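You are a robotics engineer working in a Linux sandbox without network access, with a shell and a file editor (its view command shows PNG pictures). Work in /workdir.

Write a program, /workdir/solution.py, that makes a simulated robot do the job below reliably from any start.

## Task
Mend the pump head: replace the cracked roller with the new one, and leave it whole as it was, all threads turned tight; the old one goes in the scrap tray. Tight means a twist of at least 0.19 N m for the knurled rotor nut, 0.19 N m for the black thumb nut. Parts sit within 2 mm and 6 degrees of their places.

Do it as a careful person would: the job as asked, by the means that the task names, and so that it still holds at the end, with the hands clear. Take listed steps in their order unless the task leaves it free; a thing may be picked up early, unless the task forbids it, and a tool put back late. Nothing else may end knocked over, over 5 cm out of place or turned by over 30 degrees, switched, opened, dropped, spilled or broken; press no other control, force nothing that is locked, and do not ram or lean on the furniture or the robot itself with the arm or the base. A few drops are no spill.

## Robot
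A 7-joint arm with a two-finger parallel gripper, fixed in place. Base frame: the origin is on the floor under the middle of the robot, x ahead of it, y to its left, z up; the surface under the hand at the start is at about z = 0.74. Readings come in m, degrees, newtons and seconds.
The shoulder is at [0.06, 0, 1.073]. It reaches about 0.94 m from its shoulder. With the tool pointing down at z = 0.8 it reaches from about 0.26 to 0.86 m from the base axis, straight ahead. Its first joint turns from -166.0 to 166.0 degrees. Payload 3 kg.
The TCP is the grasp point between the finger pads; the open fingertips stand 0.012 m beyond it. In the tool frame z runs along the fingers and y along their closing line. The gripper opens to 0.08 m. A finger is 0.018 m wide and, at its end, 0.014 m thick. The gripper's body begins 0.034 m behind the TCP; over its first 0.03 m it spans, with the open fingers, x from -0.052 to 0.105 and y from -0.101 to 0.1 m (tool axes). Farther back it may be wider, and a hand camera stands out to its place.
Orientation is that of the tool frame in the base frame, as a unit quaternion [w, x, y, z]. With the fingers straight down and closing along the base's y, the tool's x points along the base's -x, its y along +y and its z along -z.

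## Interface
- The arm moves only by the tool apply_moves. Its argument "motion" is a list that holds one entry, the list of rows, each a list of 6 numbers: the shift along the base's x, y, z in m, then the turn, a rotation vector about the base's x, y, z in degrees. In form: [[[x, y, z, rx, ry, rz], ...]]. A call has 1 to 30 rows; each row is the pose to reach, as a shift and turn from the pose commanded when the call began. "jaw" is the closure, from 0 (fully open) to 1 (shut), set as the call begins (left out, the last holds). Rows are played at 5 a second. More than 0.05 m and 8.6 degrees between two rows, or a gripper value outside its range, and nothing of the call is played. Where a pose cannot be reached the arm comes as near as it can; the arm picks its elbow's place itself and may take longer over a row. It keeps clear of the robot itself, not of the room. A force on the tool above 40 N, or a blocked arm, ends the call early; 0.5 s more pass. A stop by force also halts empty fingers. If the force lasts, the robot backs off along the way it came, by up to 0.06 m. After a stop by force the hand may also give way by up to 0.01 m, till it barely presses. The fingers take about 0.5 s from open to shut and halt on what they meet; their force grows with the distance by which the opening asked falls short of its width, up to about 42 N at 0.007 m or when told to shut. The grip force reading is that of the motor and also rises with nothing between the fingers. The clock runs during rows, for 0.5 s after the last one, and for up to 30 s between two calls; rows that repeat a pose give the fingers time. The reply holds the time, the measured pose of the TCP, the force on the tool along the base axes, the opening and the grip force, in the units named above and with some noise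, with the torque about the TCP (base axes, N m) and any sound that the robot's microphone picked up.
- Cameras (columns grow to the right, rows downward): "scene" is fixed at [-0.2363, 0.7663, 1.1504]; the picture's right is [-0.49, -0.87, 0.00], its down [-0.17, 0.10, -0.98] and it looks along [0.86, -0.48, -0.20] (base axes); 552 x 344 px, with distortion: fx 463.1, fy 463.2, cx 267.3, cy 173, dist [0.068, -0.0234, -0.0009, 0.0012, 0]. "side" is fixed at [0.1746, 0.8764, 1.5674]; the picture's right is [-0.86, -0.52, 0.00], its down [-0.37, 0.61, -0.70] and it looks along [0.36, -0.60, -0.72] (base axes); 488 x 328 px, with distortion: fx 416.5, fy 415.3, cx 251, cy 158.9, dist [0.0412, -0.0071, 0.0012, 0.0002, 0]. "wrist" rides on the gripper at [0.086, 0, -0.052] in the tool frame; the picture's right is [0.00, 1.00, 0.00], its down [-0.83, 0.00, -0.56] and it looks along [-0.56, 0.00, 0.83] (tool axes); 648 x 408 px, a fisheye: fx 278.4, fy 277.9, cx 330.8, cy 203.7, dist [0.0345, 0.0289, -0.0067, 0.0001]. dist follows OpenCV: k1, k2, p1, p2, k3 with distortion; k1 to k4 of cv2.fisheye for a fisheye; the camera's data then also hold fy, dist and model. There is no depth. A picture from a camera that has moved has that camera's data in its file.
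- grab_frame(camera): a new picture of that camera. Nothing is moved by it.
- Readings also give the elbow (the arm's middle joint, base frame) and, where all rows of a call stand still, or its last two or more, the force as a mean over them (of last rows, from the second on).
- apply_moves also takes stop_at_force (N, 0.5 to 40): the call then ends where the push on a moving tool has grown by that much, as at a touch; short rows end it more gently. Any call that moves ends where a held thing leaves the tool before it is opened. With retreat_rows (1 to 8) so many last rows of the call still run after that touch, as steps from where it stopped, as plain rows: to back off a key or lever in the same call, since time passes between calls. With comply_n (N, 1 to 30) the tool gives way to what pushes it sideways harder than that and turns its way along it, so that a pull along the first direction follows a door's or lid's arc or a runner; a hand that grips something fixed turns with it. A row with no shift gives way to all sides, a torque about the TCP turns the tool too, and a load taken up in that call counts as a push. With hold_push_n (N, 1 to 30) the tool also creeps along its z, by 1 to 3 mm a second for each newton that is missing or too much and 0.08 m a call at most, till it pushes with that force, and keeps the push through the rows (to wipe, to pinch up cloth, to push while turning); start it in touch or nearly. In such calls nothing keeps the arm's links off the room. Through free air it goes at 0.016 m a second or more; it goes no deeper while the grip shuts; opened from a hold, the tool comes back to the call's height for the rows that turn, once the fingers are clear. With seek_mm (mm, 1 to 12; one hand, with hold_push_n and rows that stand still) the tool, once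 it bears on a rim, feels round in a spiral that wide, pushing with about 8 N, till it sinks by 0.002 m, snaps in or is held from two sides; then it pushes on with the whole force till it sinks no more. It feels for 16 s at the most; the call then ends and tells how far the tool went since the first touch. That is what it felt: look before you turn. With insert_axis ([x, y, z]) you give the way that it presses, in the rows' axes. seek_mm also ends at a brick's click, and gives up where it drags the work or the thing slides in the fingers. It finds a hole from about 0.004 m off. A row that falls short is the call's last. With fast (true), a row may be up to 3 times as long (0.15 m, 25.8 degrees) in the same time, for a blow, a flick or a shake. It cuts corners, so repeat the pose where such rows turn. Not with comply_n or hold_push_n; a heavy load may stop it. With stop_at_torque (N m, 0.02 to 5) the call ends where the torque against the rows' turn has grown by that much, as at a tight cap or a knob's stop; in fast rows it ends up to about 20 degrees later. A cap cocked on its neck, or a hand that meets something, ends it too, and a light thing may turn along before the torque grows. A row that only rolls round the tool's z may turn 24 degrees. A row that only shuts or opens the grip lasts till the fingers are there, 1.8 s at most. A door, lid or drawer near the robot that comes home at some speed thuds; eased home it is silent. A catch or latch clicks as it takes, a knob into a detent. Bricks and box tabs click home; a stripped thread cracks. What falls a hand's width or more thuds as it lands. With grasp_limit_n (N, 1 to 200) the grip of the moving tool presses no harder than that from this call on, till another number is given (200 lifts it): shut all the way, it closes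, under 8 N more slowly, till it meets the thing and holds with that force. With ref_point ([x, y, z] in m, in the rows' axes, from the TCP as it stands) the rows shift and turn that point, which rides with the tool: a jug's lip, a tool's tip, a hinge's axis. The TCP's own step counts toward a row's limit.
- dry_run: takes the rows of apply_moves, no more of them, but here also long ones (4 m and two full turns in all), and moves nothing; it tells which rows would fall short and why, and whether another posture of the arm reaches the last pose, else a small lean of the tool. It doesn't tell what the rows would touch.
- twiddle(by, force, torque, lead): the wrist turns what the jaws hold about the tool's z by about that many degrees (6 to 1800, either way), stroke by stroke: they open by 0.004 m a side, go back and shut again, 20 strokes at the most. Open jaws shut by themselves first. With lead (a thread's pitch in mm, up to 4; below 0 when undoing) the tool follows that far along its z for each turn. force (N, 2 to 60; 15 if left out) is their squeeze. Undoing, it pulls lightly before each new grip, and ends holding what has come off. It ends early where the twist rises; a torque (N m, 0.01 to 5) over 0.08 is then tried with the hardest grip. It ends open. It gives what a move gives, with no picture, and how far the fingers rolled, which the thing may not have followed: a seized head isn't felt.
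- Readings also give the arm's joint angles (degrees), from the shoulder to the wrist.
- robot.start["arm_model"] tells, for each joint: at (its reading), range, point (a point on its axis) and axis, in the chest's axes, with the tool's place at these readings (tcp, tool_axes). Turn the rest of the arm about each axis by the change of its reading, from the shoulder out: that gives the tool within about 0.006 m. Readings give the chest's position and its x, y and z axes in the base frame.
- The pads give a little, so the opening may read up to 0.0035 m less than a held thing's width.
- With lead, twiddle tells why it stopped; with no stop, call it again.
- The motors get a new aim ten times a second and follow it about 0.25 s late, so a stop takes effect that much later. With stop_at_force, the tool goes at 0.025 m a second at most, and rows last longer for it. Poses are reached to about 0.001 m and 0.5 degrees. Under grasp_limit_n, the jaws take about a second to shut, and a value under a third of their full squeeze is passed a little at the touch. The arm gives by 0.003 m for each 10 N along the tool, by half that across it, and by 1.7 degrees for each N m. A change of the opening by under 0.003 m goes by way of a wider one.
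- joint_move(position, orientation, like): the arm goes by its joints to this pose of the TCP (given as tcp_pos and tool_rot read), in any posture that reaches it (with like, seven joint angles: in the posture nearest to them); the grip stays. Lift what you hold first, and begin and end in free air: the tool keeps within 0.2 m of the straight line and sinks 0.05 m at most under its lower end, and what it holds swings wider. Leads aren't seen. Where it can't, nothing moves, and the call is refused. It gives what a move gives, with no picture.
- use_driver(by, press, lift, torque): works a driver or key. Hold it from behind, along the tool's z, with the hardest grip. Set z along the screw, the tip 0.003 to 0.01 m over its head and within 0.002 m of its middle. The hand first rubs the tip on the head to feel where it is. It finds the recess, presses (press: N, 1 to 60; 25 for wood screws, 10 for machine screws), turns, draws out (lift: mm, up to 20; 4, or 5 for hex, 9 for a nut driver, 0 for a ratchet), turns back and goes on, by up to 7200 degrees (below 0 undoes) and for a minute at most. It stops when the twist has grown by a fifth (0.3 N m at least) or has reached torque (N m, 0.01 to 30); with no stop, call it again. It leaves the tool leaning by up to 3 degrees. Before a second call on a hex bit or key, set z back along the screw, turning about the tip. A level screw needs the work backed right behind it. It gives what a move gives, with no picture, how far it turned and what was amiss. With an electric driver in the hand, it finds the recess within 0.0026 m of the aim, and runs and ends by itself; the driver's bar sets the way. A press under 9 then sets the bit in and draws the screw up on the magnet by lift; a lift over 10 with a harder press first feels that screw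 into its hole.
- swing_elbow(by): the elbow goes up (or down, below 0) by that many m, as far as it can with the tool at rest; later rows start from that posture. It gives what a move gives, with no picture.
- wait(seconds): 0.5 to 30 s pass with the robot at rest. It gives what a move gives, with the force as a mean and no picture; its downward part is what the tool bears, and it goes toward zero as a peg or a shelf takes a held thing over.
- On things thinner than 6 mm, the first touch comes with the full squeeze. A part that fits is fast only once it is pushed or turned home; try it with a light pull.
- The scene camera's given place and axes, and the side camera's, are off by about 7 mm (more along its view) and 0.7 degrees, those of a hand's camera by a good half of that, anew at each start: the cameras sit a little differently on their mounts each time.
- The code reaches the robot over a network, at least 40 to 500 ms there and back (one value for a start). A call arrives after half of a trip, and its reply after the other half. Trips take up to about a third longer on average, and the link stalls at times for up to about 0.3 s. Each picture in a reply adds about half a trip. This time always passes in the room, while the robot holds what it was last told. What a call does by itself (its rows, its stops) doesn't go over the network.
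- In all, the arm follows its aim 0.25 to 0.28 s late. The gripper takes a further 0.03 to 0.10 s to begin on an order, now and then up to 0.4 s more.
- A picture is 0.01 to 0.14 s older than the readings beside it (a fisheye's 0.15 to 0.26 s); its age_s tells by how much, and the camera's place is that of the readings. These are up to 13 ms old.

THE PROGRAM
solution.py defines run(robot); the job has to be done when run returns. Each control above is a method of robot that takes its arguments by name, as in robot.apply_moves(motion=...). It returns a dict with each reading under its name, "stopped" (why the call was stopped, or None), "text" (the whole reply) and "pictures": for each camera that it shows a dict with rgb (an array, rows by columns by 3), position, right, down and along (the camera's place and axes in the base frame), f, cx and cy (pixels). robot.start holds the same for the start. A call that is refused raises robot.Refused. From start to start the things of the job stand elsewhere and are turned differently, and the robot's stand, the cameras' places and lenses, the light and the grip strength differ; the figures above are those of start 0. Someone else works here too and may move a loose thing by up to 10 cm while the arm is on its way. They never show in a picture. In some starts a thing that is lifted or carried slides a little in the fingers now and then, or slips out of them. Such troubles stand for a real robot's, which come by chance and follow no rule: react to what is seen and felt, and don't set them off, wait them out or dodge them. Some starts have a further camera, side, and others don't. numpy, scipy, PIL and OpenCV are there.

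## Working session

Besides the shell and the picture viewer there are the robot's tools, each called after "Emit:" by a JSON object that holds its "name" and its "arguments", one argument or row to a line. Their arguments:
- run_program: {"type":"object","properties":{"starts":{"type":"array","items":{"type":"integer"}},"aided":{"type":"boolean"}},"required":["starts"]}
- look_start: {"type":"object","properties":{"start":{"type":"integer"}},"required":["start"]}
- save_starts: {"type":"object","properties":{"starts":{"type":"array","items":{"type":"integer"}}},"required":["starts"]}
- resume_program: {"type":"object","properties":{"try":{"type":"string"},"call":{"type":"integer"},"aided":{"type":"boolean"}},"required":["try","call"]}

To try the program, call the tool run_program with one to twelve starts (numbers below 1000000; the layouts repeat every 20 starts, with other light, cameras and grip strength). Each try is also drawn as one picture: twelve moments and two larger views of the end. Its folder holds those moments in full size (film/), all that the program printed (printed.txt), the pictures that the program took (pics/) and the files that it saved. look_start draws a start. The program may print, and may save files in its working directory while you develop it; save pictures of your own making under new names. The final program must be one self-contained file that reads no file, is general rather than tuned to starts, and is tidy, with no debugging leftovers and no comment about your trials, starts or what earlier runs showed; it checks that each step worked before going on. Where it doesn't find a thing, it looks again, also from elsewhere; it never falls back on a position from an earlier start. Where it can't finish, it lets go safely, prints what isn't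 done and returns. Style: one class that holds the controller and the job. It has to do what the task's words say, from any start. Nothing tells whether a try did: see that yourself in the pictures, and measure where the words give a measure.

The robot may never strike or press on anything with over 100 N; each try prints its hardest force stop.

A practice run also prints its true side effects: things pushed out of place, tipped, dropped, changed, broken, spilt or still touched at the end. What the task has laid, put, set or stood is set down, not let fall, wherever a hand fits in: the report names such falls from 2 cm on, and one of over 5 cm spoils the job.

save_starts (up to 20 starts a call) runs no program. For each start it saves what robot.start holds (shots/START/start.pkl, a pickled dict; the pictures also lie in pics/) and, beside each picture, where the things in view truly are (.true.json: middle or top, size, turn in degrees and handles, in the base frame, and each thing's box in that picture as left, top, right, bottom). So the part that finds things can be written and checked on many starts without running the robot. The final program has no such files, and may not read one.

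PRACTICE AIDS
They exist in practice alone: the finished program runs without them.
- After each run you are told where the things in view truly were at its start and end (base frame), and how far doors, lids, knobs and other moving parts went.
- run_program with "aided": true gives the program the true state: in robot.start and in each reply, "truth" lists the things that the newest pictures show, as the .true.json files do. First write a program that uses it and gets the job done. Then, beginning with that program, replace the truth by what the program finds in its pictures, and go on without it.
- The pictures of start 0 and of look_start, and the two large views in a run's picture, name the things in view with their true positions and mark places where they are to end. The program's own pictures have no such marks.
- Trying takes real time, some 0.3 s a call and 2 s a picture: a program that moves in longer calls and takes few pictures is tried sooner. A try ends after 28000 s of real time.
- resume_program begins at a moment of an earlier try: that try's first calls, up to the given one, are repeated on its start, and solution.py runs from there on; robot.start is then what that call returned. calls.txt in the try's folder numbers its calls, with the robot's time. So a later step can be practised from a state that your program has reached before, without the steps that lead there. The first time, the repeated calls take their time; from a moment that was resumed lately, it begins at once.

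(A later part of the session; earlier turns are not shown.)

```bash
cd /workdir; sed -n 420,800p pump.py
```

```text
                return stop
        return None

    def lower(self, z, step=5, force=4):
        """Go straight to height z, or till something is touched. Gives the reason of a stop, or None."""
        return self.go(np.r_[self.aim[:2], z], step=step, stop_at_force=force)

    def rise(self):
        """Go straight up to the carrying height."""
        height = (self.TABLE if self.pump is None else self.pump[2]) + self.CARRY
        if self.tcp[2] < height - 5:
            self.go(np.r_[self.aim[:2], height], step=15 if self.held else 25)

    def travel(self, point, rot, height=CARRY, **options):
        """Go over everything to a height above point, or as near as the arm reaches."""
        self.rise()
        goal = np.r_[point[:2], self.pump[2] + height]
        wrist = goal - 207 * rot.apply(self.UP) - self.shoulder
        excess = np.hypot(*wrist[:2]) - np.sqrt((self.STRETCH + 25) ** 2 - wrist[2] ** 2)
        goal[:2] -= max(excess, 0) * wrist[:2] / np.hypot(*wrist[:2])
        stop = self.go(goal, rot, step=25 if self.held else 35, **options)
        if stop:
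            self.pause()
            raise RuntimeError(f"the arm met something on its way ({stop})")

    def carry(self, point, rot):
        """Bring the held part over point, no higher than it and the hand need to pass over everything."""
        part = self.held
        things = np.vstack([self.place(self.pump, self.pump_roof), *self.obstacles(part)])
        path = np.linspace(self.aim, point, 60)
        apart = np.linalg.norm(path[:, None, :2] - things[:, :2], axis=-1)
        hang = max(-self.rot.apply(part.offset)[2], self.FINGERTIP) + 12
        needs = [things[:, 2] + over - 2 * np.maximum(apart - radius, 0)
                 for over, radius in ((hang, part.radius + 18), (-22, 125))]
        path[:, 2] = np.maximum(np.max(needs, axis=(0, 2)), self.pump[2] + hang + 35)
        if path[0, 2] > self.aim[2] + 3 and self.go(path[0], step=15) or self.go(path[1:], rot, step=22):
            self.track_pump()
            self.travel(point, rot)

    def view_from(self, u, v, height=CARRY):
        """A picture from above a place in the pump's frame, with the camera on the robot's side."""
        self.travel(self.place(self.pump, [u, v, 0]), self.attitude(self.pump[3] - 90), height)
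        return self.look()

    def view_over(self, pose):
        """A close picture of a place on the table, taken from well in front of the leaflets."""
        u, v, _ = self.local(self.pump, pose[:3])
        return self.view_from(u, min(v, 120))

    def align(self, point, tolerance=0.8, attempts=3):
        """Come closer to point, in x and y, than the motors' dead band, by stepping aside and back."""
        for attempt in range(attempts):
            error = point[:2] - self.tcp[:2]
            if np.hypot(*error) < tolerance:
                return
            wrong = abs(error) > 0.6 * tolerance
            shift = np.r_[error * wrong * (0.8 if attempt == 0 or np.hypot(*error) > 1 else 0.4), 0, 0, 0, 0]
            aside = np.r_[wrong * (1.3 + 0.37 * (attempt % 3)) * (-1) ** attempt, 0, 0, 0, 0]
            if self.play([shift + aside, shift, shift], stop_at_force=5):
                return

    def turn_wrist(self, roll, pace=23.5, **options):
        """Roll the tool toward that angle of the last joint, after a still row for the fingers. Gives the turns."""
        yaw, before = self.split(self.rot)[0], self.roll
        turn = np.clip(self.roll - roll, -28 * pace, 28 * pace)
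        count = int(abs(turn) / pace) + 1
        self.play([[0, 0, 0, 0, 0, turn * i / count] for i in range(count + 1)], **options)
        return abs(self.nearest(yaw - self.split(self.rot)[0], self.roll - before)) / 360

    def set_jaws(self, opening):
        self.play([[0] * 6] * 2, opening)

    # ---------------------------------------------------------------- planning

    def on_pump(self, seat):
        return np.r_[self.place(self.pump, seat[:3]), self.pump[3] + seat[3]]

    def obstacles(self, part):
        """Points on everything that the hand has to keep clear of, thing by thing."""
        things = [(self.pump, self.pump_solid), (self.leaflet, self.leaflet_solid), (self.tray, self.tray_solid)]
        things += [(self.on_pump(other.seat) if other.pose is None else other.pose, other.solid)
                   for other in self.parts if other is not part]
        return [self.place(pose, solid) for pose, solid in things if pose is not None]

    def awkwardness(self, part, point, opening):
        """A function of yaw and lean that tells how cramped and strained the hand is when it comes down on point."""
        half = opening / 2
        # Boxes of the hand in the tool's frame: x from, x to, |y| from, |y| to, z up to.
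        hand = np.array([(-9, 9, half, half + 14, 12), (-9, 9, half, half + 32, -12), (-30, 30, -1, 102, -34),
                         (-52, 0, -1, 20, -34), (67, 105, -1, 17, -34), (0, 67, -1, 10, -72), (-50, 50, -1, 50, -100)])
        things = [thing[np.hypot(*(thing - point).T[:2]) < 220] - point for thing in self.obstacles(part)]
        things = [np.vstack([thing - drop * self.UP for drop in (0, 30, 60, 100)]) for thing in things if len(thing)]

        def room(points):
            x, y, z = points.T[..., None]
            return np.max([hand[:, 0] - x, x - hand[:, 1], hand[:, 2] - abs(y), abs(y) - hand[:, 3],
                           z - hand[:, 4]], axis=0).min()

        def cost(yaw, lean):
            rot = self.attitude(yaw, lean)
            crowding = sum(max(12 - room(rot.inv().apply(thing)), 0) for thing in things)
            stretch = np.linalg.norm(point - 207 * rot.apply(self.UP) - self.shoulder)
            roll = self.nearest(self.homeward(point) - yaw, np.mean(self.ROLL_RANGE))
            return (10 * crowding + 3 * max(stretch - self.STRETCH, 0) + max(self.FOLD - stretch, 0)
                    + 0.1 * abs(self.nearest(yaw - self.pump[3] + 90, 0))
                    + 1000 * (not self.ROLL_RANGE[0] < roll < self.ROLL_RANGE[1]))

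        return cost

    def stance(self, part, point, yaws, leans=(0,), shunned=(), opening=None):
        """The yaw and lean with which the hand comes down on point with the most room and least effort."""
        awkward = self.awkwardness(part, point, opening or part.width + 10)

        def cost(choice):
            yaw, lean = choice
            return (awkward(yaw, lean) + (40 + abs(lean)) * (lean != 0)
                    + sum(60 for bad in shunned if abs(self.nearest(yaw - bad, 0, 180)) < 25))

        return min(((yaw, lean) for yaw in yaws for lean in leans), key=cost)

    def free_spot(self, part):
        """A pose on the bare table in front of the pump with room for the part and the fingers."""
        for u in (part.spot[0] / 2, -200, 200):
            centre = self.on_pump([u, -220, 0, 0])
            bare, grid = self.bare_table(self.view_from(u, -225), centre)
            fits = ndimage.minimum_filter(bare, (part.room[1], part.room[0]), mode="constant")
            where = self.local(self.pump, grid)
            fits &= (where[..., 1] < -165) & (np.linalg.norm(grid[..., :2] - self.shoulder[:2], axis=-1) > 310)
            for other in self.parts:
                if other is not part and other.pose is not None:
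                    apart = abs(where - self.local(self.pump, other.pose[:3]))[..., :2]
                    fits &= (apart > np.add(part.room, other.room) - 22).any(-1)
            if fits.any():
                return np.r_[grid[fits][np.linalg.norm(where[fits][:, :2] - part.spot, axis=1).argmin()], self.pump[3]]
        raise RuntimeError(f"there is no free place for the {part.name}")

    # ---------------------------------------------------------------- finding

    def find_pump(self):
        """Find the pump roughly in whatever pictures there are, then closely from above."""
        foot = np.r_[self.shoulder[:2], self.TABLE]
        views = [self.prepare(*item) for item in self.robot.start["pictures"].items()]
        bearing = self.homeward(self.tcp) + 180
        for swing in (0, -45, 45, -90, 90, None):
            maps = [self.match(view, self.pump_marks, self.LIGHT, 0.1, foot, 880, 6, range(0, 360, 10))
                    for view in views]
            poses = maps[0][1]
            votes = sum(np.maximum(ndimage.maximum_filter(scores, 9) - 0.5, 0) for scores, _ in maps)
            votes = ndimage.uniform_filter(votes, 5) * (abs(np.linalg.norm(poses[..., :3] - foot, axis=-1) - 620) < 260)
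            for guess in self.peaks(votes, poses, 0.2, apart=150, most=2):
                rot = self.attitude(self.homeward(guess))
                self.go(guess[:3] + self.HIGH * self.UP + rot.apply([40, 0, 0]), rot, opening=36)
                found = self.peaks(*self.match(self.look(), self.pump_marks, self.LIGHT, 0.1, guess, 150, 2,
                                               range(0, 360, 4)), 0.75)
                if found and self.calibrate(found[0]):
                    return
            if swing is not None:
                self.go(self.place([*foot, bearing + swing], [340, 0, 420]), self.attitude(bearing + swing + 180))
                views = [self.look()]
        raise RuntimeError("the pump was not found")

    def calibrate(self, guess):
        """Measure the pump's pose and the hand camera's mount together, from several sides."""
        self.pump = guess
        views = [self.view_from(0, -20, self.HIGH)]
        for u, v, height, yaw, side in ((0, 0, 215, -90, 0), (-28, 20, 238, -90, 20), (28, 20, 238, -90, -20),
                                        (10, 6, 260, -150, 0), (-10, 6, 260, -30, 0), (0, 25, 235, -90, 0)):
            self.travel(self.place(guess, [u, v, 0]), self.attitude(guess[3] + yaw, side=side), height)
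            views.append(self.look())
        pose, _ = self.fit(views[:1], self.heads_outline, guess, (0, 1, 3), (8, 5, 3))
        pose, _ = self.fit(views, self.heads_outline, pose, (0, 1, 3), (16, 12, 8, 5), calibrate=True)
        pose, quality = self.fit(views, self.heads_outline + self.body_outline, pose, (0, 1, 2, 3), (4, 3, 2, 2),
                                 calibrate=True)
        self.pump = pose if quality > 0.6 else None
        if self.pump is None:
            self.mount = np.zeros(6)
        return self.pump is not None

    def pump_unmoved(self):
        """Whether a picture from where the hand is shows the pump at its known pose."""
        pose, quality = self.fit([self.look()], self.body_outline, self.pump, (0, 1, 3), (4, 3, 2))
        return quality > 0.45 and np.hypot(*(pose - self.pump)[:2]) < 1.2 and abs(pose[3] - self.pump[3]) < 1

    def track_pump(self):
        """Check that the pump still stands where it stood, and follow it if not. Gives the picture."""
        for height in (self.CARRY, self.CARRY, self.HIGH, self.CARRY):
            view = self.view_from(0, 0, height)
            pose, quality = self.fit([view], self.body_outline, self.pump, (0, 1, 3), (4, 3, 2))
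            if quality > 0.55 and height == self.CARRY:
                if np.hypot(*(pose - self.pump)[:2]) > 0.5 or abs(pose[3] - self.pump[3]) > 0.4:
                    self.pump = pose
                return view
            found = self.peaks(*self.match(view, self.body_marks, self.LIGHT, 0.1, self.pump, 130, 2,
                                           self.pump[3] + np.arange(-45, 46, 3)), 0.7)
            if found:
                self.pump = self.fit([view], self.body_outline, found[0], (0, 1, 3), (8, 5, 3, 2))[0]
        raise RuntimeError("the pump is no longer to be seen")

    def find_leaflet(self):
        """The leaflet that stands behind the pump, which the hand has to keep clear of."""
        scores, poses = self.match(self.view_from(-40, 80, self.HIGH), self.leaflet_marks, self.LIGHT, 0.05,
                                   self.place(self.pump, [0, 200, 0]), 300, 3, self.pump[3] + np.arange(-35, 36, 2))
        u, v, _ = self.local(self.pump, poses[..., :3]).T
        self.leaflet = next(iter(self.peaks(scores * ((v > 80) & (v < 330) & (abs(u) < 280)).T, poses, 0.55)), None)

    def labels(self, view, centre, reach):
        """Poses round centre at which the picture shows the scrap tray's label."""
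        return self.peaks(*self.match(view, self.label_marks, self.YELLOW, 0.15, centre, reach, 3,
                                      range(0, 180, 10)), 0.78)

    def find_tray(self):
        """Find the scrap tray by its label and confirm it from straight above."""
        def guesses():
            if self.tray is not None:
                yield self.tray
            for u, v in self.WIDE_VIEWS[2:] + self.WIDE_VIEWS[:2]:
                yield from self.labels(self.view_from(u, v, self.HIGH), self.pump, 480)

        for guess in guesses():
            found = self.labels(self.view_over(guess), guess, 130)
            if found:
                self.tray = found[0]
                return
        raise RuntimeError("the scrap tray was not found")

    def candidates(self, view, part, postures, centre, reach):
        """Poses on the table round centre at which the picture looks like the part, best first."""
        maps = [self.match(view, posture.marks, part.channel, part.floor, [*centre[:2], self.pump[2]], reach,
                           3 if part.period else 1.5,
                           self.pump[3] + np.arange(0, posture.period or 1, 5 if part.period else 15))
                for posture in postures]
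        found = self.peaks(*map(np.vstack, zip(*maps)), 0.66)
        taken = [other.pose for other in self.parts if other is not part and other.pose is not None]
        return [pose for pose in found
                if (abs(self.local(self.pump, pose[:3])[:2]) > (91, 76)).any()
                and np.hypot(*(pose - self.pump)[:2]) < 480
                and np.hypot(*(pose[:2] - self.shoulder[:2])) < self.STRETCH + 110
                and (self.leaflet is None or (abs(self.local(self.leaflet, pose[:3])[:2] - (0, 300)) > (215, 305)).any())
                and all(np.hypot(*(pose - other)[:2]) > 15 for other in taken)]

    def recognise(self, views, postures, pose):
        """The posture whose outline fits the pictures best, its pose and the quality of the fit."""
        free, reaches = ((0, 1, 2), (6, 4, 2, 2)) if len(views) > 1 else ((0, 1), (4, 3, 2))
        fits = [(posture, *self.fit(views, posture.outline, pose + [0, 0, 0, turn],
                                    (*free, 3) if posture.period else free, reaches))
                for posture in postures for turn in range(0, 180 if posture.lying else 1, 30)]
        return max(fits, key=lambda found: found[2])

    def sightings(self, part, postures):
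        """Poses at which the part is seen from close above, each with its picture.

        The place where it was last known comes first, then whatever wide views of the table suggest.
        """
        def guesses():
            if part.pose is not None:
                yield part.pose, 40
                yield part.pose, 150
            for u, v in self.WIDE_VIEWS:
                for pose in self.candidates(self.view_from(u, v, self.HIGH), part, postures, self.pump, 480)[:2]:
                    yield pose, 40

        for guess, reach in guesses():
            view = self.view_over(guess)
            for pose in self.candidates(view, part, postures, guess, reach)[:3]:
                posture, pose, quality = self.recognise([view], postures, pose)
                if quality > (0.65 if posture.lying else 0.5):
                    yield pose, view

    def photograph(self):
        """Two pictures of the pump, always from the same places."""
        return [self.track_pump(), self.view_from(95, 0, 240)]

    def find_on_pump(self, part):
        """The middle of a part that has fallen on the pump: where both pictures differ from those before. Or None."""
        def change(pair, points):
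            old, new = (self.sample(view, cv2.GaussianBlur(view["log"], (0, 0), 0.8), self.place(view["pump"], points))
                        for view in pair)
            new -= np.nanmedian(new - old, axis=(0, 1))
            excess = np.maximum(new - ndimage.maximum_filter(old, (3, 3, 1)), ndimage.minimum_filter(old, (3, 3, 1)) - new)
            return np.clip(np.nan_to_num(excess.max(2)) / 0.2 - 0.3, 0, 1)

        pairs = list(zip(self.before, self.photograph()))
        points = np.array([self.grid([0, 0, height, 0], 66, 1.5) for height in range(77, 172, 3)])
        scores = np.array([np.prod([change(pair, layer) for pair in pairs], axis=0) for layer in points])
        scores = ndimage.gaussian_filter(scores, (1, part.width / 4, part.width / 4))
        seat = part.seat[:3] + part.top / 2 * self.UP
        ray = self.local(self.pump, np.mean([new["eye"] for _, new in pairs], axis=0)) - seat
        emptied = np.linalg.norm(np.cross(points - seat, ray), axis=-1) < (part.width / 2 + 2) * np.linalg.norm(ray)
        tops = (scores == ndimage.maximum_filter(scores, 5)) & (scores > 0.4) & ~emptied
        return self.place(self.pump, points[tops][scores[tops].argmax()]) if tops.any() else None

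    def find_rotor_angle(self):
        """The angle of the rotor, from the arms of its plate; it places the plate's seat."""
        for v in (0, 25, -20):
            view = self.view_from(0, v)
            found = self.peaks(*self.match(view, self.plate.marks, self.RED, 0.15, self.on_pump(self.plate.seat), 4,
                                           1, self.pump[3] + np.arange(0, 120, 3)), 0.6)
            if found:
                pose, quality = self.fit([view], self.plate.outline[:1],
                                         np.r_[self.on_pump(self.plate.seat)[:3], found[0][3]], (0, 1, 3), (4, 3, 2))
                if quality > 0.45:
                    self.plate.seat[3] = pose[3] - self.pump[3]
                    return
        raise RuntimeError("the rotor plate was not recognised")

    def find_cracked_roller(self):
        """The seat of the cracked roller: it is discoloured, the sound ones are pale."""
        pins = [self.place([0, 0, 0, self.plate.seat[3] + turn], [self.PIN_CIRCLE, 0, 0]) for turn in (0, 120, 240)]
        face = self.ring(0, 0, 7, 0, 104, 24)[:, [0, 1, 5]]
        for v in (25, 0, -20):
            view = self.view_from(0, v)
            points = self.place(self.pump, [pin + face for pin in pins])
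            tint = np.nanmedian(self.sample(view, view["log"], points) @ self.YELLOW, axis=1)
            order = np.argsort(tint)
            if tint[order[2]] - tint[order[1]] > 0.25:
                self.old_roller.seat[:2] = self.new_roller.seat[:2] = pins[order[2]][:2]
                rim = self.ring(0, 0, 11, 0, 104, 16)[:, [0, 1, 5]]
                self.pump_solid = np.vstack([self.pump_solid, pins[order[0]] + rim, pins[order[1]] + rim])
                return
        raise RuntimeError("no roller looks cracked")

    # ---------------------------------------------------------------- handling

    def grips(self, part):
        """Whether the shut fingers stand as far apart as the part is wide."""
        return -3.8 < self.gap - part.width < 1

    def grasp(self, part, point, rot):
        """Lower the open fingers round a part till the TCP is at point, and shut them. False if they miss it."""
        above = point[2] + part.top - part.grip + self.FINGERTIP + 4
        if self.go(np.r_[point[:2], above], rot, step=4, stop_at_force=4):
            return False
        self.align(point)
        self.lower(point[2], step=3)
        if self.tcp[2] > point[2] + 2:
            return False
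        self.set_jaws(0)
        if self.grips(part):
            return True
        self.release(part)
        return False

    def hold(self, part, pose, lean=0):
        """Note how the part at pose sits between the fingers, which have centred it."""
        part.offset = self.rot.inv().apply(pose[:3] - self.tcp) * [1, 0, 1]
        part.twist = self.split(self.rot)[0] - pose[3] if part.period else 0
        part.lean, part.pose, self.held = lean, None, part

    def tool_for(self, part, pose, yaw):
        """The TCP and attitude that put the held part's foot at pose."""
        rot = self.attitude(yaw, part.lean)
        return pose[:3] - rot.apply(part.offset), rot

    def release(self, part):
        self.held = None
        self.set_jaws(part.width + 10)

    def seat_yaw(self, part):
        """The tool's yaw for working at the part's seat; down between the posts the hand needs room."""
        if part.yaw is None:
            point = self.on_pump(part.seat)[:3] + part.grip * self.UP
            yaws = (-90,) if part.seat[2] + part.grip + 36 > self.STUD_TOP else range(0, 360, 15)
            part.yaw = self.stance(part, point, self.pump[3] + np.array(yaws))[0] - self.pump[3]
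        return self.pump[3] + part.yaw

    def feel(self, part):
        """Press lightly on the part at its seat: how far its top stands too high, or None if it is missing."""
        self.track_pump()
        pose = self.on_pump(part.seat)
        touch = pose[2] + part.top + self.FINGERTIP
        self.travel(pose, self.attitude(self.seat_yaw(part)), opening=12 if part is self.plate else 10)
        clear = self.pump[2] + part.entry + part.top + self.FINGERTIP + 5
        self.go(np.r_[pose[:2], clear], step=10)
        self.align(pose)
        felt = self.lower(touch + 3, step=3, force=5) or self.lower(touch - 4, step=1.2, force=4)
        excess = self.tcp[2] - touch
        self.rise()
        return excess if felt else None

    def take_off(self, part, raised=0):
        """Grip the part at its seat, or so much above, undo it if it is a nut, and lift it off its pin."""
```

```bash
cd /workdir; sed -n 800,1130p pump.py; cat dev.py mkdev.sh rec.sh lg.sh ed.py
```

```text
        """Grip the part at its seat, or so much above, undo it if it is a nut, and lift it off its pin."""
        self.track_pump()
        pose = self.on_pump(part.seat) + [0, 0, raised, 0]
        point = np.r_[pose[:2], max(pose[2] + part.grip, self.pump[2] + part.wrist_floor)]
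        rot = self.attitude(self.seat_yaw(part))
        self.travel(point, rot, opening=part.width + 10)
        if not self.grasp(part, point, rot):
            return False
        foot = self.unscrew(part, raised) if part.thread else pose[2]
        if foot is None:
            self.release(part)
            return False
        pose[2] = foot
        self.hold(part, pose)
        free = self.tcp[2] + self.pump[2] + part.entry - pose[2] + 5
        for force in (10, 15, 20):
            if not self.lower(free, step=3, force=force):
                return True
            self.align(self.tool_for(part, pose, self.split(self.rot)[0])[0])
        self.release(part)
        return False

    def regrip(self, part, turns_out, roll):
        """Open, follow a nut that stands so many turns above its seat and roll the wrist back."""
        seat = self.on_pump(part.seat)
        height = seat[2] + np.clip(turns_out, 0, self.THREAD) + part.grip - 1
        self.held = None
        self.go(np.r_[seat[:2], max(height, self.pump[2] + part.wrist_floor)], opening=part.width + 9)
        self.turn_wrist(roll)

    def unscrew(self, part, turns):
        """Turn the gripped nut off stroke by stroke. Gives the height of its foot once it is free, else None."""
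        for _ in range(14):
            turns += self.turn_wrist(self.ROLL_RANGE[0], opening=0)
            if not self.grips(part):
                return None
            if turns > self.THREAD - 0.7:
                start = self.tcp[2]
                self.lower(start + 6, step=2, force=7)
                if self.tcp[2] > start + 2 and self.grips(part):
                    return self.on_pump(part.seat)[2] + min(turns, self.THREAD) + self.tcp[2] - start
            self.regrip(part, turns, self.ROLL_RANGE[1])
        return None

    def screw_on(self, part):
        """Run the gripped nut down its thread and tighten it. False if it never gets tight."""
        turns = 0
        for stroke in range(14):
            push = dict(hold_push_n=4) if stroke < 2 or (stroke % 3 == 2 and turns > self.THREAD) else {}
            turns += self.turn_wrist(self.ROLL_RANGE[1], 23.5 if turns < self.THREAD - 1.6 else 12, opening=0,
                                     stop_at_torque=0.15, **push)
            if not self.grips(part):
                return False
            if self.reply["stopped"] and self.tighten():
                return True
            self.regrip(part, self.THREAD - turns, self.ROLL_RANGE[0])
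        return False

    def tighten(self):
        """Turn on in small steps till the two highest torques read reach the aim. False if they never do."""
        torques = [0, 0]
        while np.mean(sorted(torques)[-2:]) < self.TIGHT:
            if self.roll > self.ROLL_RANGE[1] or len(torques) > 24:
                return False
            self.play([[0, 0, 0, 0, 0, -4]])
            torques.append(self.reply["moment"][2])
        return True

    def pinned(self):
        """Whether something keeps the held part from moving sideways, either way."""
        here = self.aim
        stops = [self.go(here + self.rot.apply([0, 2.5 * side, 0]), step=1, stop_at_force=3) for side in (1, -1)]
        self.go(here)
        return all(stops)

    def bring_over_seat(self, part):
        """Carry the held part over its seat. Gives the TCP and attitude at which it will sit there."""
        pose, yaw = self.on_pump(part.seat), self.seat_yaw(part)
        if part.thread:
            yaw = self.homeward(pose) + 175
        elif part.period:
            yaw = self.nearest(pose[3] + part.twist, yaw, part.period)
        point, rot = self.tool_for(part, pose, yaw)
        self.carry(point, rot)
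        return point, rot

    def insert(self, part):
        """Thread the held part onto its pin and lower it till it rests. False if it does not go on."""
        point, rot = self.bring_over_seat(part)
        if not self.pump_unmoved():
            self.track_pump()
            point, rot = self.bring_over_seat(part)
        entry = point[2] + part.entry - part.seat[2]
        rest = point[2] + 3 + self.THREAD * part.thread
        # The cover would tilt and jam if it felt for its two studs, so it is aimed anew instead.
        for shift in (0, 0.5, -0.5, 0) if part is self.cover else (0,):
            aim = point + rot.apply([shift, 0, 0])
            if not self.go(np.r_[aim[:2], entry + 3], step=3, stop_at_force=4):
                self.align(aim, 0.5, 7 if part is self.cover else 2)
                self.lower(point[2] - 4, step=1.5, force=4)
            if self.tcp[2] < entry - 4:
                break
        for attempt in range(4):
            on_pin = self.tcp[2] < entry - 5
            if self.tcp[2] < rest or not on_pin and part is self.cover:
                break
            if on_pin and (attempt % 2 == 0 or part is self.cover):
                rocking = np.array([0, 1, 2, 3, 1, -1, -3, -2, -1, 0]) * (part is self.plate and attempt > 0)
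                self.play([[0, 0, 0, 0, 0, turn] for turn in rocking], hold_push_n=6)
            else:
                self.play([[0] * 6] * 5, hold_push_n=8, seek_mm=3)
                if part.thread and self.tcp[2] > rest and self.pinned():
                    return True
        return self.tcp[2] < max(rest, entry - 5)

    def put_down(self, point):
        """Lower the held part till it touches, and let go if the TCP is then about at point."""
        touched = self.go(point + 9 * self.UP, step=4, stop_at_force=4) or self.lower(point[2] - 9, step=1.5, force=3)
        landed = touched and self.tcp[2] < point[2] + 10
        if landed:
            self.release(self.held)
        return landed

    def park(self, yaw=None):
        """Set the held part down on the bare table."""
        part, yaw = self.held, self.pump[3] - 90 if yaw is None else yaw
        for _ in range(4):
            pose = np.r_[part.home[:3], yaw - part.twist]
            point, rot = self.tool_for(part, pose, yaw)
            self.carry(point, rot)
            if self.put_down(point):
                part.pose = pose
                return
            part.spot = (part.spot[0] + 70, part.spot[1])
            part.home = self.free_spot(part)
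        raise RuntimeError(f"the {part.name} could not be set down")

    def discard(self):
        """Stand the held part in the scrap tray."""
        part, shunned = self.held, []
        for _ in range(5):
            pose = self.tray + [0, 0, 4, 0]
            yaw, part.lean = self.stance(part, pose[:3] + part.grip * self.UP, self.pump[3] + np.arange(0, 360, 15),
                                         (0, -8, -15, 10), shunned)
            point, rot = self.tool_for(part, pose, yaw)
            self.carry(point, rot)
            if self.labels(self.look(), self.tray, 12):
                if self.put_down(point):
                    part.pose = pose
                    return
                shunned.append(yaw)
            self.find_tray()
        raise RuntimeError(f"the {part.name} could not be put in the scrap tray")

    def fetch(self, part, middle, shunned):
        """Grip a fallen part round its middle, however it lies, and set it down on the open table."""
        point, opening = middle + 5 * self.UP, np.hypot(part.width, part.top) + 6
        yaw, lean = self.stance(part, point, self.pump[3] + np.arange(0, 360, 15), (0, -15, 15, -30, 30, 45),
                                shunned, opening)
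        shunned.append(yaw)
        part.spot = self.OPEN_TABLE
        part.home = self.free_spot(part)
        self.travel(point, self.attitude(yaw, lean), opening=opening)
        if self.lower(point[2], step=3, force=3):
            self.go(self.aim + self.UP)
        self.set_jaws(0)
        if self.gap > 5 and not self.lower(self.tcp[2] + 15, step=3, force=8):
            self.hold(part, np.r_[self.tcp - 20 * self.UP, 0], lean)
            # A lying part ends with its axis across the arm, where the hand leans most easily.
            self.park(self.homeward(part.home) + 90 * self.grips(part))
        else:
            self.set_jaws(opening)

    def stand_up(self, part, posture, shunned):
        """Turn a fallen part by quarter turns: gripped leaning one way, it is set down leaning the other way."""
        foot = part.pose[:3]
        awkward = self.awkwardness(part, foot + 16.5 * self.UP, part.width + 10)
        cost, yaw = min((sum(awkward(yaw, lean) for lean in self.LEANS), yaw)
                        for yaw in part.pose[3] + np.arange(0, 360, posture.period or 15))
        if cost > 90 and (part.spot != self.OPEN_TABLE or np.hypot(*(part.pose - part.home)[:2]) > 30):
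            return self.fetch(part, foot + 9 * self.UP, shunned + [part.pose[3] + 45, part.pose[3] - 45])
        gripping = self.attitude(yaw, self.LEANS[0])
        self.travel(foot, gripping, opening=part.width + 10)
        for middle in posture.middles:
            if not self.grasp(part, self.place([*foot, yaw], [-min(middle, 8), 0, 16.5]), gripping):
                return
            pose = np.r_[foot + middle * self.UP, 0]
            self.hold(part, pose, self.LEANS[1])
            point, rot = self.tool_for(part, pose, yaw)
            self.go(self.aim + 14 * self.UP, step=7)
            self.go(np.r_[point[:2], self.aim[2]], rot)
            self.lower(foot[2] + 12, step=1.5, force=3)
            self.release(part)
            part.pose = np.r_[foot, yaw]

    def approach(self, part, shunned):
        """Find the part on the table and hover close over it. Gives its posture and the tool's yaw and lean."""
        for rough, view in self.sightings(part, part.postures):
            if part.period:
                rough[3] = self.nearest(rough[3], part.pose[3], part.period)
                yaws = rough[3] + self.seat_yaw(part) - self.on_pump(part.seat)[3] + np.arange(0, 360, part.period)
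            else:
                yaws = self.pump[3] + np.arange(0, 360, 15)
            yaw, lean = self.stance(part, rough[:3] + part.grip * self.UP, yaws, (0, -8, -15, 10, 20, 30), shunned)
            if lean or part.home is None:
                part.home = self.free_spot(part)
            self.travel(rough, self.attitude(yaw, lean), opening=part.width + 10)
            self.go(rough[:3] + (part.grip + 55) * self.UP, step=4.5, stop_at_force=4)
            posture, pose, quality = self.recognise([view, self.look()], part.postures, rough)
            if quality > 0.5 and -3 < pose[2] - self.pump[2] < 8:
                part.pose = pose
                return posture, yaw + (pose[3] - rough[3] if part.period else 0), lean
        raise RuntimeError(f"the {part.name} was not found")

    def pick_up(self, part):
        """Take the part from the table, upright in the hand."""
        shunned = []
        for _ in range(12):
            posture, yaw, lean = self.approach(part, shunned)
            if posture is not part:
                self.stand_up(part, posture, shunned)
            elif self.grasp(part, part.pose[:3] + (part.grip + abs(lean) / 10) * self.UP, self.attitude(yaw, lean)):
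                self.hold(part, part.pose, lean)
                if not lean:
                    return
                self.park()
            else:
                shunned.append(yaw)
        raise RuntimeError(f"the {part.name} could not be picked up")

    def retrieve(self, part):
        """Pick up a part that has fallen, on the pump or on the table."""
        shunned = []
        for _ in range(5):
            middle = self.find_on_pump(part)
            if middle is None:
                return self.pick_up(part)
            self.fetch(part, middle, shunned)
        self.pick_up(part)

    # ---------------------------------------------------------------- the job

    def remove(self, part):
        """Take a part off the pump. The cracked roller goes in the scrap tray, the others on the table."""
        if part is not self.old_roller:
            part.home = self.free_spot(part)
        self.before, raised = self.photograph(), 0
        for _ in range(8):
            try:
                if raised is None:
                    self.retrieve(part)
                if self.held or self.take_off(part, raised):
                    return self.discard() if part is self.old_roller else self.park()
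            except InterruptedError as slip:
                print(slip)
            raised = self.feel(part)
        raise RuntimeError(f"the {part.name} could not be taken off")

    def install(self, part):
        """Put a part from the table on its seat, tight if it is a nut, and check its height there."""
        self.before, raised, missing = self.photograph(), None, False
        for _ in range(8):
            try:
                if raised is not None and self.take_off(part, raised):
                    self.park()
                self.retrieve(part) if missing else self.pick_up(part)
                if not self.insert(part):
                    self.park()
                    raised, missing = None, False
                    continue
                fast = not part.thread or self.screw_on(part)
                self.release(part)
            except InterruptedError as slip:
                print(slip)
                fast = not part.thread
            raised = self.feel(part)
            missing = raised is None
            if fast and not missing and -1.5 < raised < 1.9:
                part.pose = None
                return
        raise RuntimeError(f"the {part.name} could not be put in its place")

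    def survey(self):
        """Find the pump and what stands round it."""
        self.find_pump()
        self.find_leaflet()
        self.find_tray()
        self.new_roller.pose, _ = next(self.sightings(self.new_roller, [self.new_roller]), (None, None))
        if self.new_roller.pose is None:
            raise RuntimeError("the new roller was not found")

    def withdraw(self):
        """Set down whatever is still in the hand and lift the hand clear."""
        try:
            if self.held:
                self.park()
            self.rise()
            self.go(np.r_[self.aim[:2], max(self.aim[2], self.TABLE + self.HIGH)])
        except (RuntimeError, InterruptedError, self.robot.Refused) as trouble:
            print("While withdrawing:", trouble)

    def run(self):
        outer = [*self.thumb_nuts, *self.spacers, self.cover, self.rotor_nut]
        steps = [("find the pump, the scrap tray and the new roller", self.survey)]
        steps += [(f"take off the {part.name}", self.remove, part) for part in outer]
        steps += [("find the rotor's angle", self.find_rotor_angle),
                  ("take off the rotor plate", self.remove, self.plate),
                  ("find the cracked roller", self.find_cracked_roller),
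                  ("put the cracked roller in the scrap tray", self.remove, self.old_roller)]
        steps += [(f"fit the {part.name}", self.install, part) for part in (self.new_roller, self.plate, *outer[::-1])]
        try:
            while steps:
                _, action, *arguments = steps[0]
                action(*arguments)
                del steps[0]
            print("The pump head is mended.")
        except (RuntimeError, InterruptedError, self.robot.Refused) as trouble:
            print(f"Stopped: {trouble}. Not done: " + "; ".join(step[0] for step in steps) + ".")
        self.withdraw()


def run(robot):
    PumpHeadRepair(robot).run()
"""Development wrapper: logs what the program does to log.txt."""
import numpy as np, time, traceback, functools, inspect
np.set_printoptions(precision=1,suppress=True,linewidth=200)
NAMES={'thumb nut':'black thumb nut','spacer':'nylon spacer','cover':'pump cover','rotor nut':'knurled rotor nut','rotor plate':'rotor plate','new roller':'roller','cracked roller':'cracked roller'}
def short(v):
    if hasattr(v,'name') and hasattr(v,'seat'): return v.name
    if hasattr(v,'middles'): return 'lying' if v.lying else 'inverted'
    if isinstance(v,dict): return 'view'
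    if isinstance(v,(tuple,list)): return '('+', '.join(short(x) for x in v[:4])+')'
    if isinstance(v,np.ndarray): return str(v) if v.size<8 else 'arr'
    if isinstance(v,(float,np.floating)): return f'{v:.2f}'
    if hasattr(v,'as_quat'): return 'rot'
    return str(v)[:80]
class Proxy:
    def __init__(s,rb): s.rb=rb; s.start=rb.start; s.Refused=rb.Refused; s.n=0; s.job=None; s.f=open('log.txt','w',buffering=1); s.t=0; s.depth=0; s.truth=rb.start.get('truth'); s.pic=0
    def log(s,*a): print(f'{s.n:4d} {s.t:6.1f}',' '*s.depth,*a,file=s.f)
    def __getattr__(s,name):
        def call(**kw):
            r=getattr(s.rb,name)(**kw); s.n+=1; s.t=r.get('time_s',s.t); j=s.job
            if r.get('truth'): s.truth=r['truth']
            if name=='grab_frame':
                s.pic+=1; s.log('. picture',s.pic)
                if r.get('truth') and j.held:
                    p=j.held; c=[t for t in r['truth'] if t['name']==NAMES[p.name]]
                    if c:
                        t=min(c,key=lambda t:np.linalg.norm(1000*np.array(t['centre'])-j.tcp))
                        foot=np.r_[1000*np.array(t['centre'][:2]),1000*t['foot_top_z'][0]]
                        s.log('T inhand',p.name,'true',j.rot.inv().apply(foot-j.tcp),'believed',p.offset,'tilt',t['tilt'],'twist',f"{j.nearest(j.split(j.rot)[0]-t['yaw']-p.twist,0,p.period or 360):.1f}")
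                return r
            p=1000*np.array(r['tcp_pos']); loc=j.local(j.pump,p) if j is not None and j.pump is not None else p
            st=(r['stopped'] or '').replace('stopped in row','r').replace('the force on the tool changed by as much as was asked','TOUCH').replace("; the commanded pose now lies on the row's line, as far along as the tool got",'')
            o={k:round(v,2) for k,v in kw.items() if k!='motion' and not isinstance(v,list)}
            snd=[l for l in r['text'].split('\n') if l.lower().startswith(('sound','heard'))]
            s.log('.',name[:5],len(kw['motion'][0]) if 'motion' in kw else '',o or '',loc,f"j7={r['joint angles'][6]:.0f} F={np.array(r.get('mean force',r['ft_force']))} Mz={r['moment'][2]} w={r['grip_width']*1000:.1f}",st[:260],snd or '')
            return r
        return call
TRACE='pump_unmoved fetch stand_up retrieve find_on_pump recognise survey find_pump calibrate track_pump find_leaflet labels find_tray find_rotor_angle find_cracked_roller free_spot stance fit candidates grasp feel take_off unscrew screw_on tighten twist pinned insert carry put_down park discard approach pick_up remove install withdraw'.split()
def wrap(cls,extra=()):
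    class Dev(cls): pass
    for name in TRACE+list(extra):
        if not hasattr(cls,name): continue
        def make(name):
            def f(self,*a,**k):
                px=self.robot; quiet=name in('fit','stance','candidates','labels','recognise')
                if name=='fit': return cls.fit(self,*a,**k)
                if not quiet: px.log('>',name,*[short(x) for x in a])
                px.depth+=1; t=time.process_time()
                try: r=getattr(cls,name)(self,*a,**k)
                except BaseException as e:
                    px.depth-=1; px.log('!',name,repr(e)); raise
                px.depth-=1; px.log('<',name,*[x.name for x in a if hasattr(x,'seat')],'=',short(r),f'cpu {time.process_time()-t:.1f}')
                if name in('calibrate','track_pump'): px.log('pump',self.pump,'mount',self.mount) if name=='calibrate' else px.log('pump',self.pump)
                if name=='find_leaflet': px.log('leaflet',self.leaflet,None if self.leaflet is None else self.local(self.pump,self.leaflet[:3]))
                if name=='find_tray': px.log('tray',self.tray,self.local(self.pump,self.tray[:3]))
                if name=='find_rotor_angle': px.log('rotor',self.plate.seat)
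                if name=='find_cracked_roller': px.log('cracked',self.old_roller.seat)
                if name in('approach','find_on_pump') and px.truth and r is not None:
                    c=[t for t in px.truth if t['name']==NAMES[a[0].name]]; at=a[0].pose if name=='approach' else r
                    if c:
                        t=min(c,key=lambda t:np.linalg.norm(1000*np.array(t['centre'])-at[:3]))
                        px.log('T',name,a[0].name,short(r[0]) if name=='approach' else '',self.local(self.pump,at[:3]),'err',at[:3]-np.r_[1000*np.array(t['centre'][:2]),1000*(t['foot_top_z'][0] if name=='approach' else t['centre'][2])],'tilt',t['tilt'])
                return r
            return f
        setattr(Dev,name,make(name))
    return Dev
def start(cls,robot,extra=()):
    px=Proxy(robot); job=wrap(cls,extra)(px); px.job=job; return job
def faulty(cls,rng,chance):
    """Lets parts fall on purpose, at a random place of a carry."""
    class Faulty(cls):
        armed=None; done=()
        def carry(self,point,rot):
            key=(id(self.held),self.held.home is not None and np.linalg.norm(self.local(self.pump,point)[:2])<100)
            if key not in self.done and not self.held.lean:
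                self.done+=(key,)
                if rng.random()<chance.get(self.held.name,0): self.armed=rng.uniform(0.03,1.05)
            return cls.carry(self,point,rot)
        def go(self,path,rot=None,**k):
            if self.armed is None or np.ndim(path)<2: return cls.go(self,path,rot,**k)
            n=max(int(self.armed*len(path)),1); self.armed=None
            cls.go(self,path[:n],rot,**k)
            part,self.held=self.held,None
            self.play([[0,0,0,*rng.normal(0,3,2).clip(-5,5),0]])
            self.robot.log('X DROP',part.name,self.local(self.pump,self.tcp))
            self.play([[0]*6]*6,part.width+14); self.held=part; self.set_jaws(0)
    return Faulty
def run(cls,robot,extra=(),chance=None,seed=0):
    if chance: cls=faulty(cls,np.random.default_rng([seed,int(robot.start['pictures']['wrist']['f']*1000)]),chance)
    job=start(cls,robot,extra)
    try: job.run()
    except Exception: traceback.print_exc(); job.robot.log(traceback.format_exc())
#!/bin/bash
# solution.py = the program + the logging wrapper; $1: extra arguments of dev.run
cd /workdir
python3 - "$1" <<'PY'
import sys
s=open('pump.py').read()
i=s.index('def run(robot):')
open('solution.py','w').write(s[:i]+'def run(robot):\n    import sys; sys.path.insert(0,"/workdir"); import dev\n    dev.run(PumpHeadRepair,robot,%s)\n'%sys.argv[1])
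PY
#!/bin/bash
# the story of each fall
for r in "$@"; do echo "== $r"; awk '/X DROP|left the tool/{on=1} on&&/X DROP|left the tool| T (approach|find_on_pump)|< (feel|fetch|stand_up|find_on_pump|grasp)|  ! (remove|install)|< (remove|install)/{print} /< (remove|install)/{on=0}' $r/log.txt | sed -E 's/ cpu [0-9.]+//; s/^ *([0-9]+) +[0-9.]+ +/\1 /; s/ +/ /g' | grep -vE '< (grasp .* True|find_on_pump .* \[)' | cut -c1-130; done
#!/bin/bash
# condensed log: top-level steps
grep -E '^ *[0-9]+ +[0-9.]+ {1,3}[<!] |leaflets \[|T approach|T inhand' $1/log.txt | grep -vE '< (fit|candidates|stance|free_spot|park|find_leaflets|find_tray)' | sed -E 's/ cpu [0-9.]+//' | cut -c1-150
import re
class E:
    def __init__(s,f='/workdir/pump.py'): s.f=f; s.s=open(f).read()
    def rep(s,a,b,n=1):
        assert s.s.count(a)==n,(s.s.count(a),a); s.s=s.s.replace(a,b)
    def span(s,name):
        m=re.search(r'^(    @\w+\n)?    def '+name+r'\(',s.s,re.M); assert m,name
        e=re.compile(r'^(    @\w+\n    def |    def |    # ---|def )',re.M).search(s.s,m.end()); return m.start(),e.start()
    def fn(s,name,text):
        a,b=s.span(name); s.s=s.s[:a]+(text.strip('\n')+'\n\n' if text.strip() else '')+s.s[b:]
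    def after(s,name,text):
        a,b=s.span(name); s.s=s.s[:b]+text.strip('\n')+'\n\n'+s.s[b:]
    def save(s): compile(s.s,s.f,'exec'); open(s.f,'w').write(s.s)
```

```bash
cd /workdir; ls runs | tail -20; sed -n '/^ *35[0-9] /,/^ *372 /p' runs/019_start0/log.txt | cut -c1-230 | head -70
```

```text
014_start35
014_start36
014_start37
014_start40
014_start49
015_start21
015_start36
016_start44
017_start0
017_start1
017_start12
017_start13
017_start15
017_start4
017_start6
017_start7
018_start7
019_start0
019_start4
019_start7
 350  682.1    . apply 3 {'stop_at_force': 5} [ -0.4  -0.1 163.6] j7=4 F=[-0.5 -0.8  0.3] Mz=-0.04 w=10.0  
 351  684.1    . apply 6 {'stop_at_force': 5} [ -1.2   0.3 149.5] j7=5 F=[-0.9  0.9  1.6] Mz=-0.03 w=10.0  
 352  686.3    . apply 7 {'stop_at_force': 4} [ -1.2  -0.5 142.8] j7=6 F=[ 0.4 -0.3  0.4] Mz=-0.03 w=10.1  
 353  687.9    . apply 4  [ -1.   -0.2 215.5] j7=4 F=[-0.1 -0.8 -1. ] Mz=0.01 w=10.0  
 353  687.9   < feel rotor nut = None cpu 0.1
 353  687.9   > retrieve rotor nut
 353  687.9    > find_on_pump rotor nut
 353  687.9     > track_pump
 354  689.0      . apply 2  [ -1.1  -0.2 215.3] j7=4 F=[ 1.3 -0.6  0.6] Mz=0.01 w=10.0  
 355  690.4      . wait  {'seconds': 0.6} [ -1.1  -0.2 215.4] j7=4 F=[0.2 0.2 0.3] Mz=0.01 w=10.0  
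 356  690.4      . picture 52
 356  690.4     < track_pump = view cpu 0.0
 356  690.4     pump [615.  445.  739.5 314.7]
 357  692.5     . apply 4  [ 95.    0.1 239.5] j7=-5 F=[0.6 0.  0.1] Mz=0.0 w=10.0  
 358  693.8     . wait  {'seconds': 0.6} [ 94.9   0.1 239.5] j7=-5 F=[ 0.1  0.  -0.3] Mz=0.0 w=10.0  
 359  693.8     . picture 53
 359  693.8    < find_on_pump rotor nut = [586.1 399.6 816.5] cpu 0.8
 359  693.8    T find_on_pump rotor nut  [ 12.  -52.5  77. ] err [ 3.1 -2.4 -1.5] tilt 0
 359  693.8    > fetch rotor nut [586.1 399.6 816.5] ()
 359  693.8     < stance rotor nut = (404.70, 15) cpu 0.1
 359  693.8     > free_spot rotor nut
 360  697.5      . apply 8  [ 128.6 -226.   215.1] j7=-20 F=[-0.3  0.6 -0.7] Mz=-0.01 w=10.0  
 361  698.9      . wait  {'seconds': 0.6} [ 128.6 -226.   215.1] j7=-20 F=[-0.1  0.   0. ] Mz=0.01 w=10.0  
 362  698.9      . picture 54
 362  698.9     < free_spot rotor nut = [620.2  84.4 739.5 314.7] cpu 0.1
 363  704.4     . apply 21 {'jaw': np.float64(0.57)} [ 21.8 -66.6 214.5] j7=-153 F=[-0.2  0.  -0.3] Mz=-0.01 w=34.8  
 364  706.0     . apply 4 {'jaw': np.float64(0.57)} [ 12.8 -52.1 214. ] j7=-165 F=[0.3 0.3 0.5] Mz=-0.02 w=34.8  
 365  712.8     . apply 30 {'stop_at_force': 3} [ 11.8 -51.  125.6] j7=-159 F=[-0.5  0.3  0.1] Mz=-0.01 w=34.8  
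 366  715.7     . apply 17 {'stop_at_force': 3} [ 12.4 -52.2 104.8] j7=-158 F=[-0.7 -0.9  0.6] Mz=0.01 w=34.8 r 11: TOUCH 
 367  716.9     . apply 2  [ 12.1 -52.3 105.9] j7=-158 F=[ 0.2 -0.4  0.1] Mz=0.01 w=34.8  
 368  718.3     . apply 2 {'jaw': 1.0} [ 12.1 -52.3 105.9] j7=-158 F=[ 0.2  0.2 -0.1] Mz=-0.02 w=0.0  
 369  719.7     . apply 2 {'jaw': np.float64(0.57)} [ 12.1 -52.3 105.9] j7=-158 F=[0.  0.1 0.1] Mz=0.03 w=34.7  
 369  719.7    < fetch rotor nut = None cpu 0.2
 369  719.7    > find_on_pump rotor nut
 369  719.7     > track_pump
 370  721.7      . apply 6  [ 12.2 -52.  215.8] j7=-165 F=[-0.1  0.1 -0.4] Mz=0.02 w=34.7  
 371  726.7      . apply 21  [  0.9  -4.4 214.8] j7=-15 F=[ 0.   0.4 -0.1] Mz=0.02 w=34.7  
 372  728.3      . apply 4  [  0.5   1.  215.4] j7=-0 F=[-0.3  0.3  0.5] Mz=0.02 w=34.7  
```

```bash
cd /workdir; awk '$1>=425 && $1<=450' runs/019_start4/log.txt | cut -c1-230 | head -70; ls runs/019_start4 runs/019_start0
```

```text
 425  784.2     . picture 62
 425  784.2    < track_pump = view cpu 0.0
 425  784.2    pump [ 598.9 -220.5  739.5  269.8]
 426  785.7    . apply 2 {'jaw': 0.88} [  0.3   0.1 214.7] j7=-64 F=[-0.1 -0.2 -0. ] Mz=0.0 w=9.6  
 427  787.8    . apply 7  [  1.3   1.7 161.7] j7=-65 F=[-0.2  0.2 -0.1] Mz=0.0 w=9.6  
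 428  789.0    . apply 3 {'stop_at_force': 5} [ -0.3  -0.2 163. ] j7=-65 F=[ 0.6 -0.3  0.6] Mz=-0.04 w=9.6  
 429  790.9    . apply 6 {'stop_at_force': 5} [ -0.7  -0.2 150.1] j7=-65 F=[-0.5  0.3  0.2] Mz=0.01 w=9.6  
 430  793.0    . apply 7 {'stop_at_force': 4} [ -1.5  -0.6 143. ] j7=-65 F=[-0.3 -0.8 -0.6] Mz=0.01 w=9.6  
 431  794.4    . apply 4  [ -1.   -1.5 215.7] j7=-64 F=[0.1 0.2 0. ] Mz=-0.01 w=9.6  
 431  794.4   < feel rotor nut = None cpu 0.0
 431  794.4   > retrieve rotor nut
 431  794.4    > find_on_pump rotor nut
 431  794.4     > track_pump
 432  795.5      . apply 2  [ -0.3  -0.3 215.3] j7=-64 F=[-1.2 -0.3  0.2] Mz=0.01 w=9.6  
 433  796.8      . wait  {'seconds': 0.6} [ -0.3  -0.3 215.3] j7=-64 F=[-0.1 -0.   0.1] Mz=0.0 w=9.6  
 434  796.8      . picture 63
 434  796.8     < track_pump = view cpu 0.0
 434  796.8     pump [ 598.9 -220.5  739.5  269.8]
 435  798.5     . apply 4  [ 95.4   0.1 240.2] j7=-69 F=[-0.2 -0.4 -0.5] Mz=-0.03 w=9.6  
 436  799.8     . wait  {'seconds': 0.6} [ 95.3  -0.  240.1] j7=-69 F=[ 0.   0.1 -0.1] Mz=0.02 w=9.6  
 437  799.8     . picture 64
 437  799.8    < find_on_pump rotor nut = [ 543.4 -232.3  819.5] cpu 0.8
 437  799.8    T find_on_pump rotor nut  [ 12.  -55.5  80. ] err [ 0.4 -0.3  1.5] tilt 0
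 437  799.8    > fetch rotor nut [ 543.4 -232.3  819.5] ()
 437  799.8     < stance rotor nut = (539.79, -15) cpu 0.1
 437  799.8     > free_spot rotor nut
 438  803.1      . apply 8  [ 130.8 -225.2  213.6] j7=-95 F=[0.4 0.7 0.2] Mz=-0.01 w=9.6  
 439  804.3      . wait  {'seconds': 0.6} [ 130.7 -225.   213.5] j7=-95 F=[ 0.  -0.   0.3] Mz=0.0 w=9.6  
 440  804.3      . picture 65
 440  804.3     < free_spot rotor nut = [ 356.  -479.7  739.5  269.8] cpu 0.1
 441  806.9     . apply 7 {'jaw': np.float64(0.57)} [ 10.5 -55.5 216.6] j7=-77 F=[-1.4  0.   0.1] Mz=-0.01 w=35.1  
 442  813.5     . apply 30 {'stop_at_force': 3} [ 12.2 -55.3 125.9] j7=-80 F=[ 0.6  0.6 -0.1] Mz=0.03 w=35.1  
 443  816.2     . apply 16 {'stop_at_force': 3} [ 11.2 -55.4 104.5] j7=-81 F=[-0.3  1.1  0.1] Mz=0.03 w=35.1 r 10: TOUCH 
 444  817.2     . apply 2  [ 11.2 -55.5 105.8] j7=-81 F=[ 0.9 -0.1 -0.1] Mz=0.01 w=35.1  
 445  818.5     . apply 2 {'jaw': 1.0} [ 11.2 -55.6 105.9] j7=-81 F=[ 0.2 -0.1  0.1] Mz=0.0 w=0.0  
 446  819.8     . apply 2 {'jaw': np.float64(0.57)} [ 11.2 -55.6 105.8] j7=-81 F=[ 0.1  0.  -0.2] Mz=0.0 w=34.9  
 446  819.8    < fetch rotor nut = None cpu 0.2
 446  819.8    > find_on_pump rotor nut
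 446  819.8     > track_pump
 447  821.6      . apply 6  [ 11.5 -57.  214.9] j7=-77 F=[-0.9  0.2 -1.1] Mz=0.01 w=34.9  
 448  822.9      . apply 3  [  0.3  -0.1 214.8] j7=-64 F=[-0.8 -0.4  0.5] Mz=0.03 w=34.9  
 449  824.2      . wait  {'seconds': 0.6} [  0.3  -0.1 214.9] j7=-64 F=[-0.2  0.1  0.3] Mz=0.0 w=34.9  
 450  824.2      . picture 66
 450  824.2     < track_pump = view cpu 0.0
 450  824.2     pump [ 598.9 -220.5  739.5  269.8]
runs/019_start0:
calls.txt
film.png
log.txt
printed.txt
solution.py

runs/019_start4:
calls.txt
film.png
log.txt
printed.txt
solution.py
```

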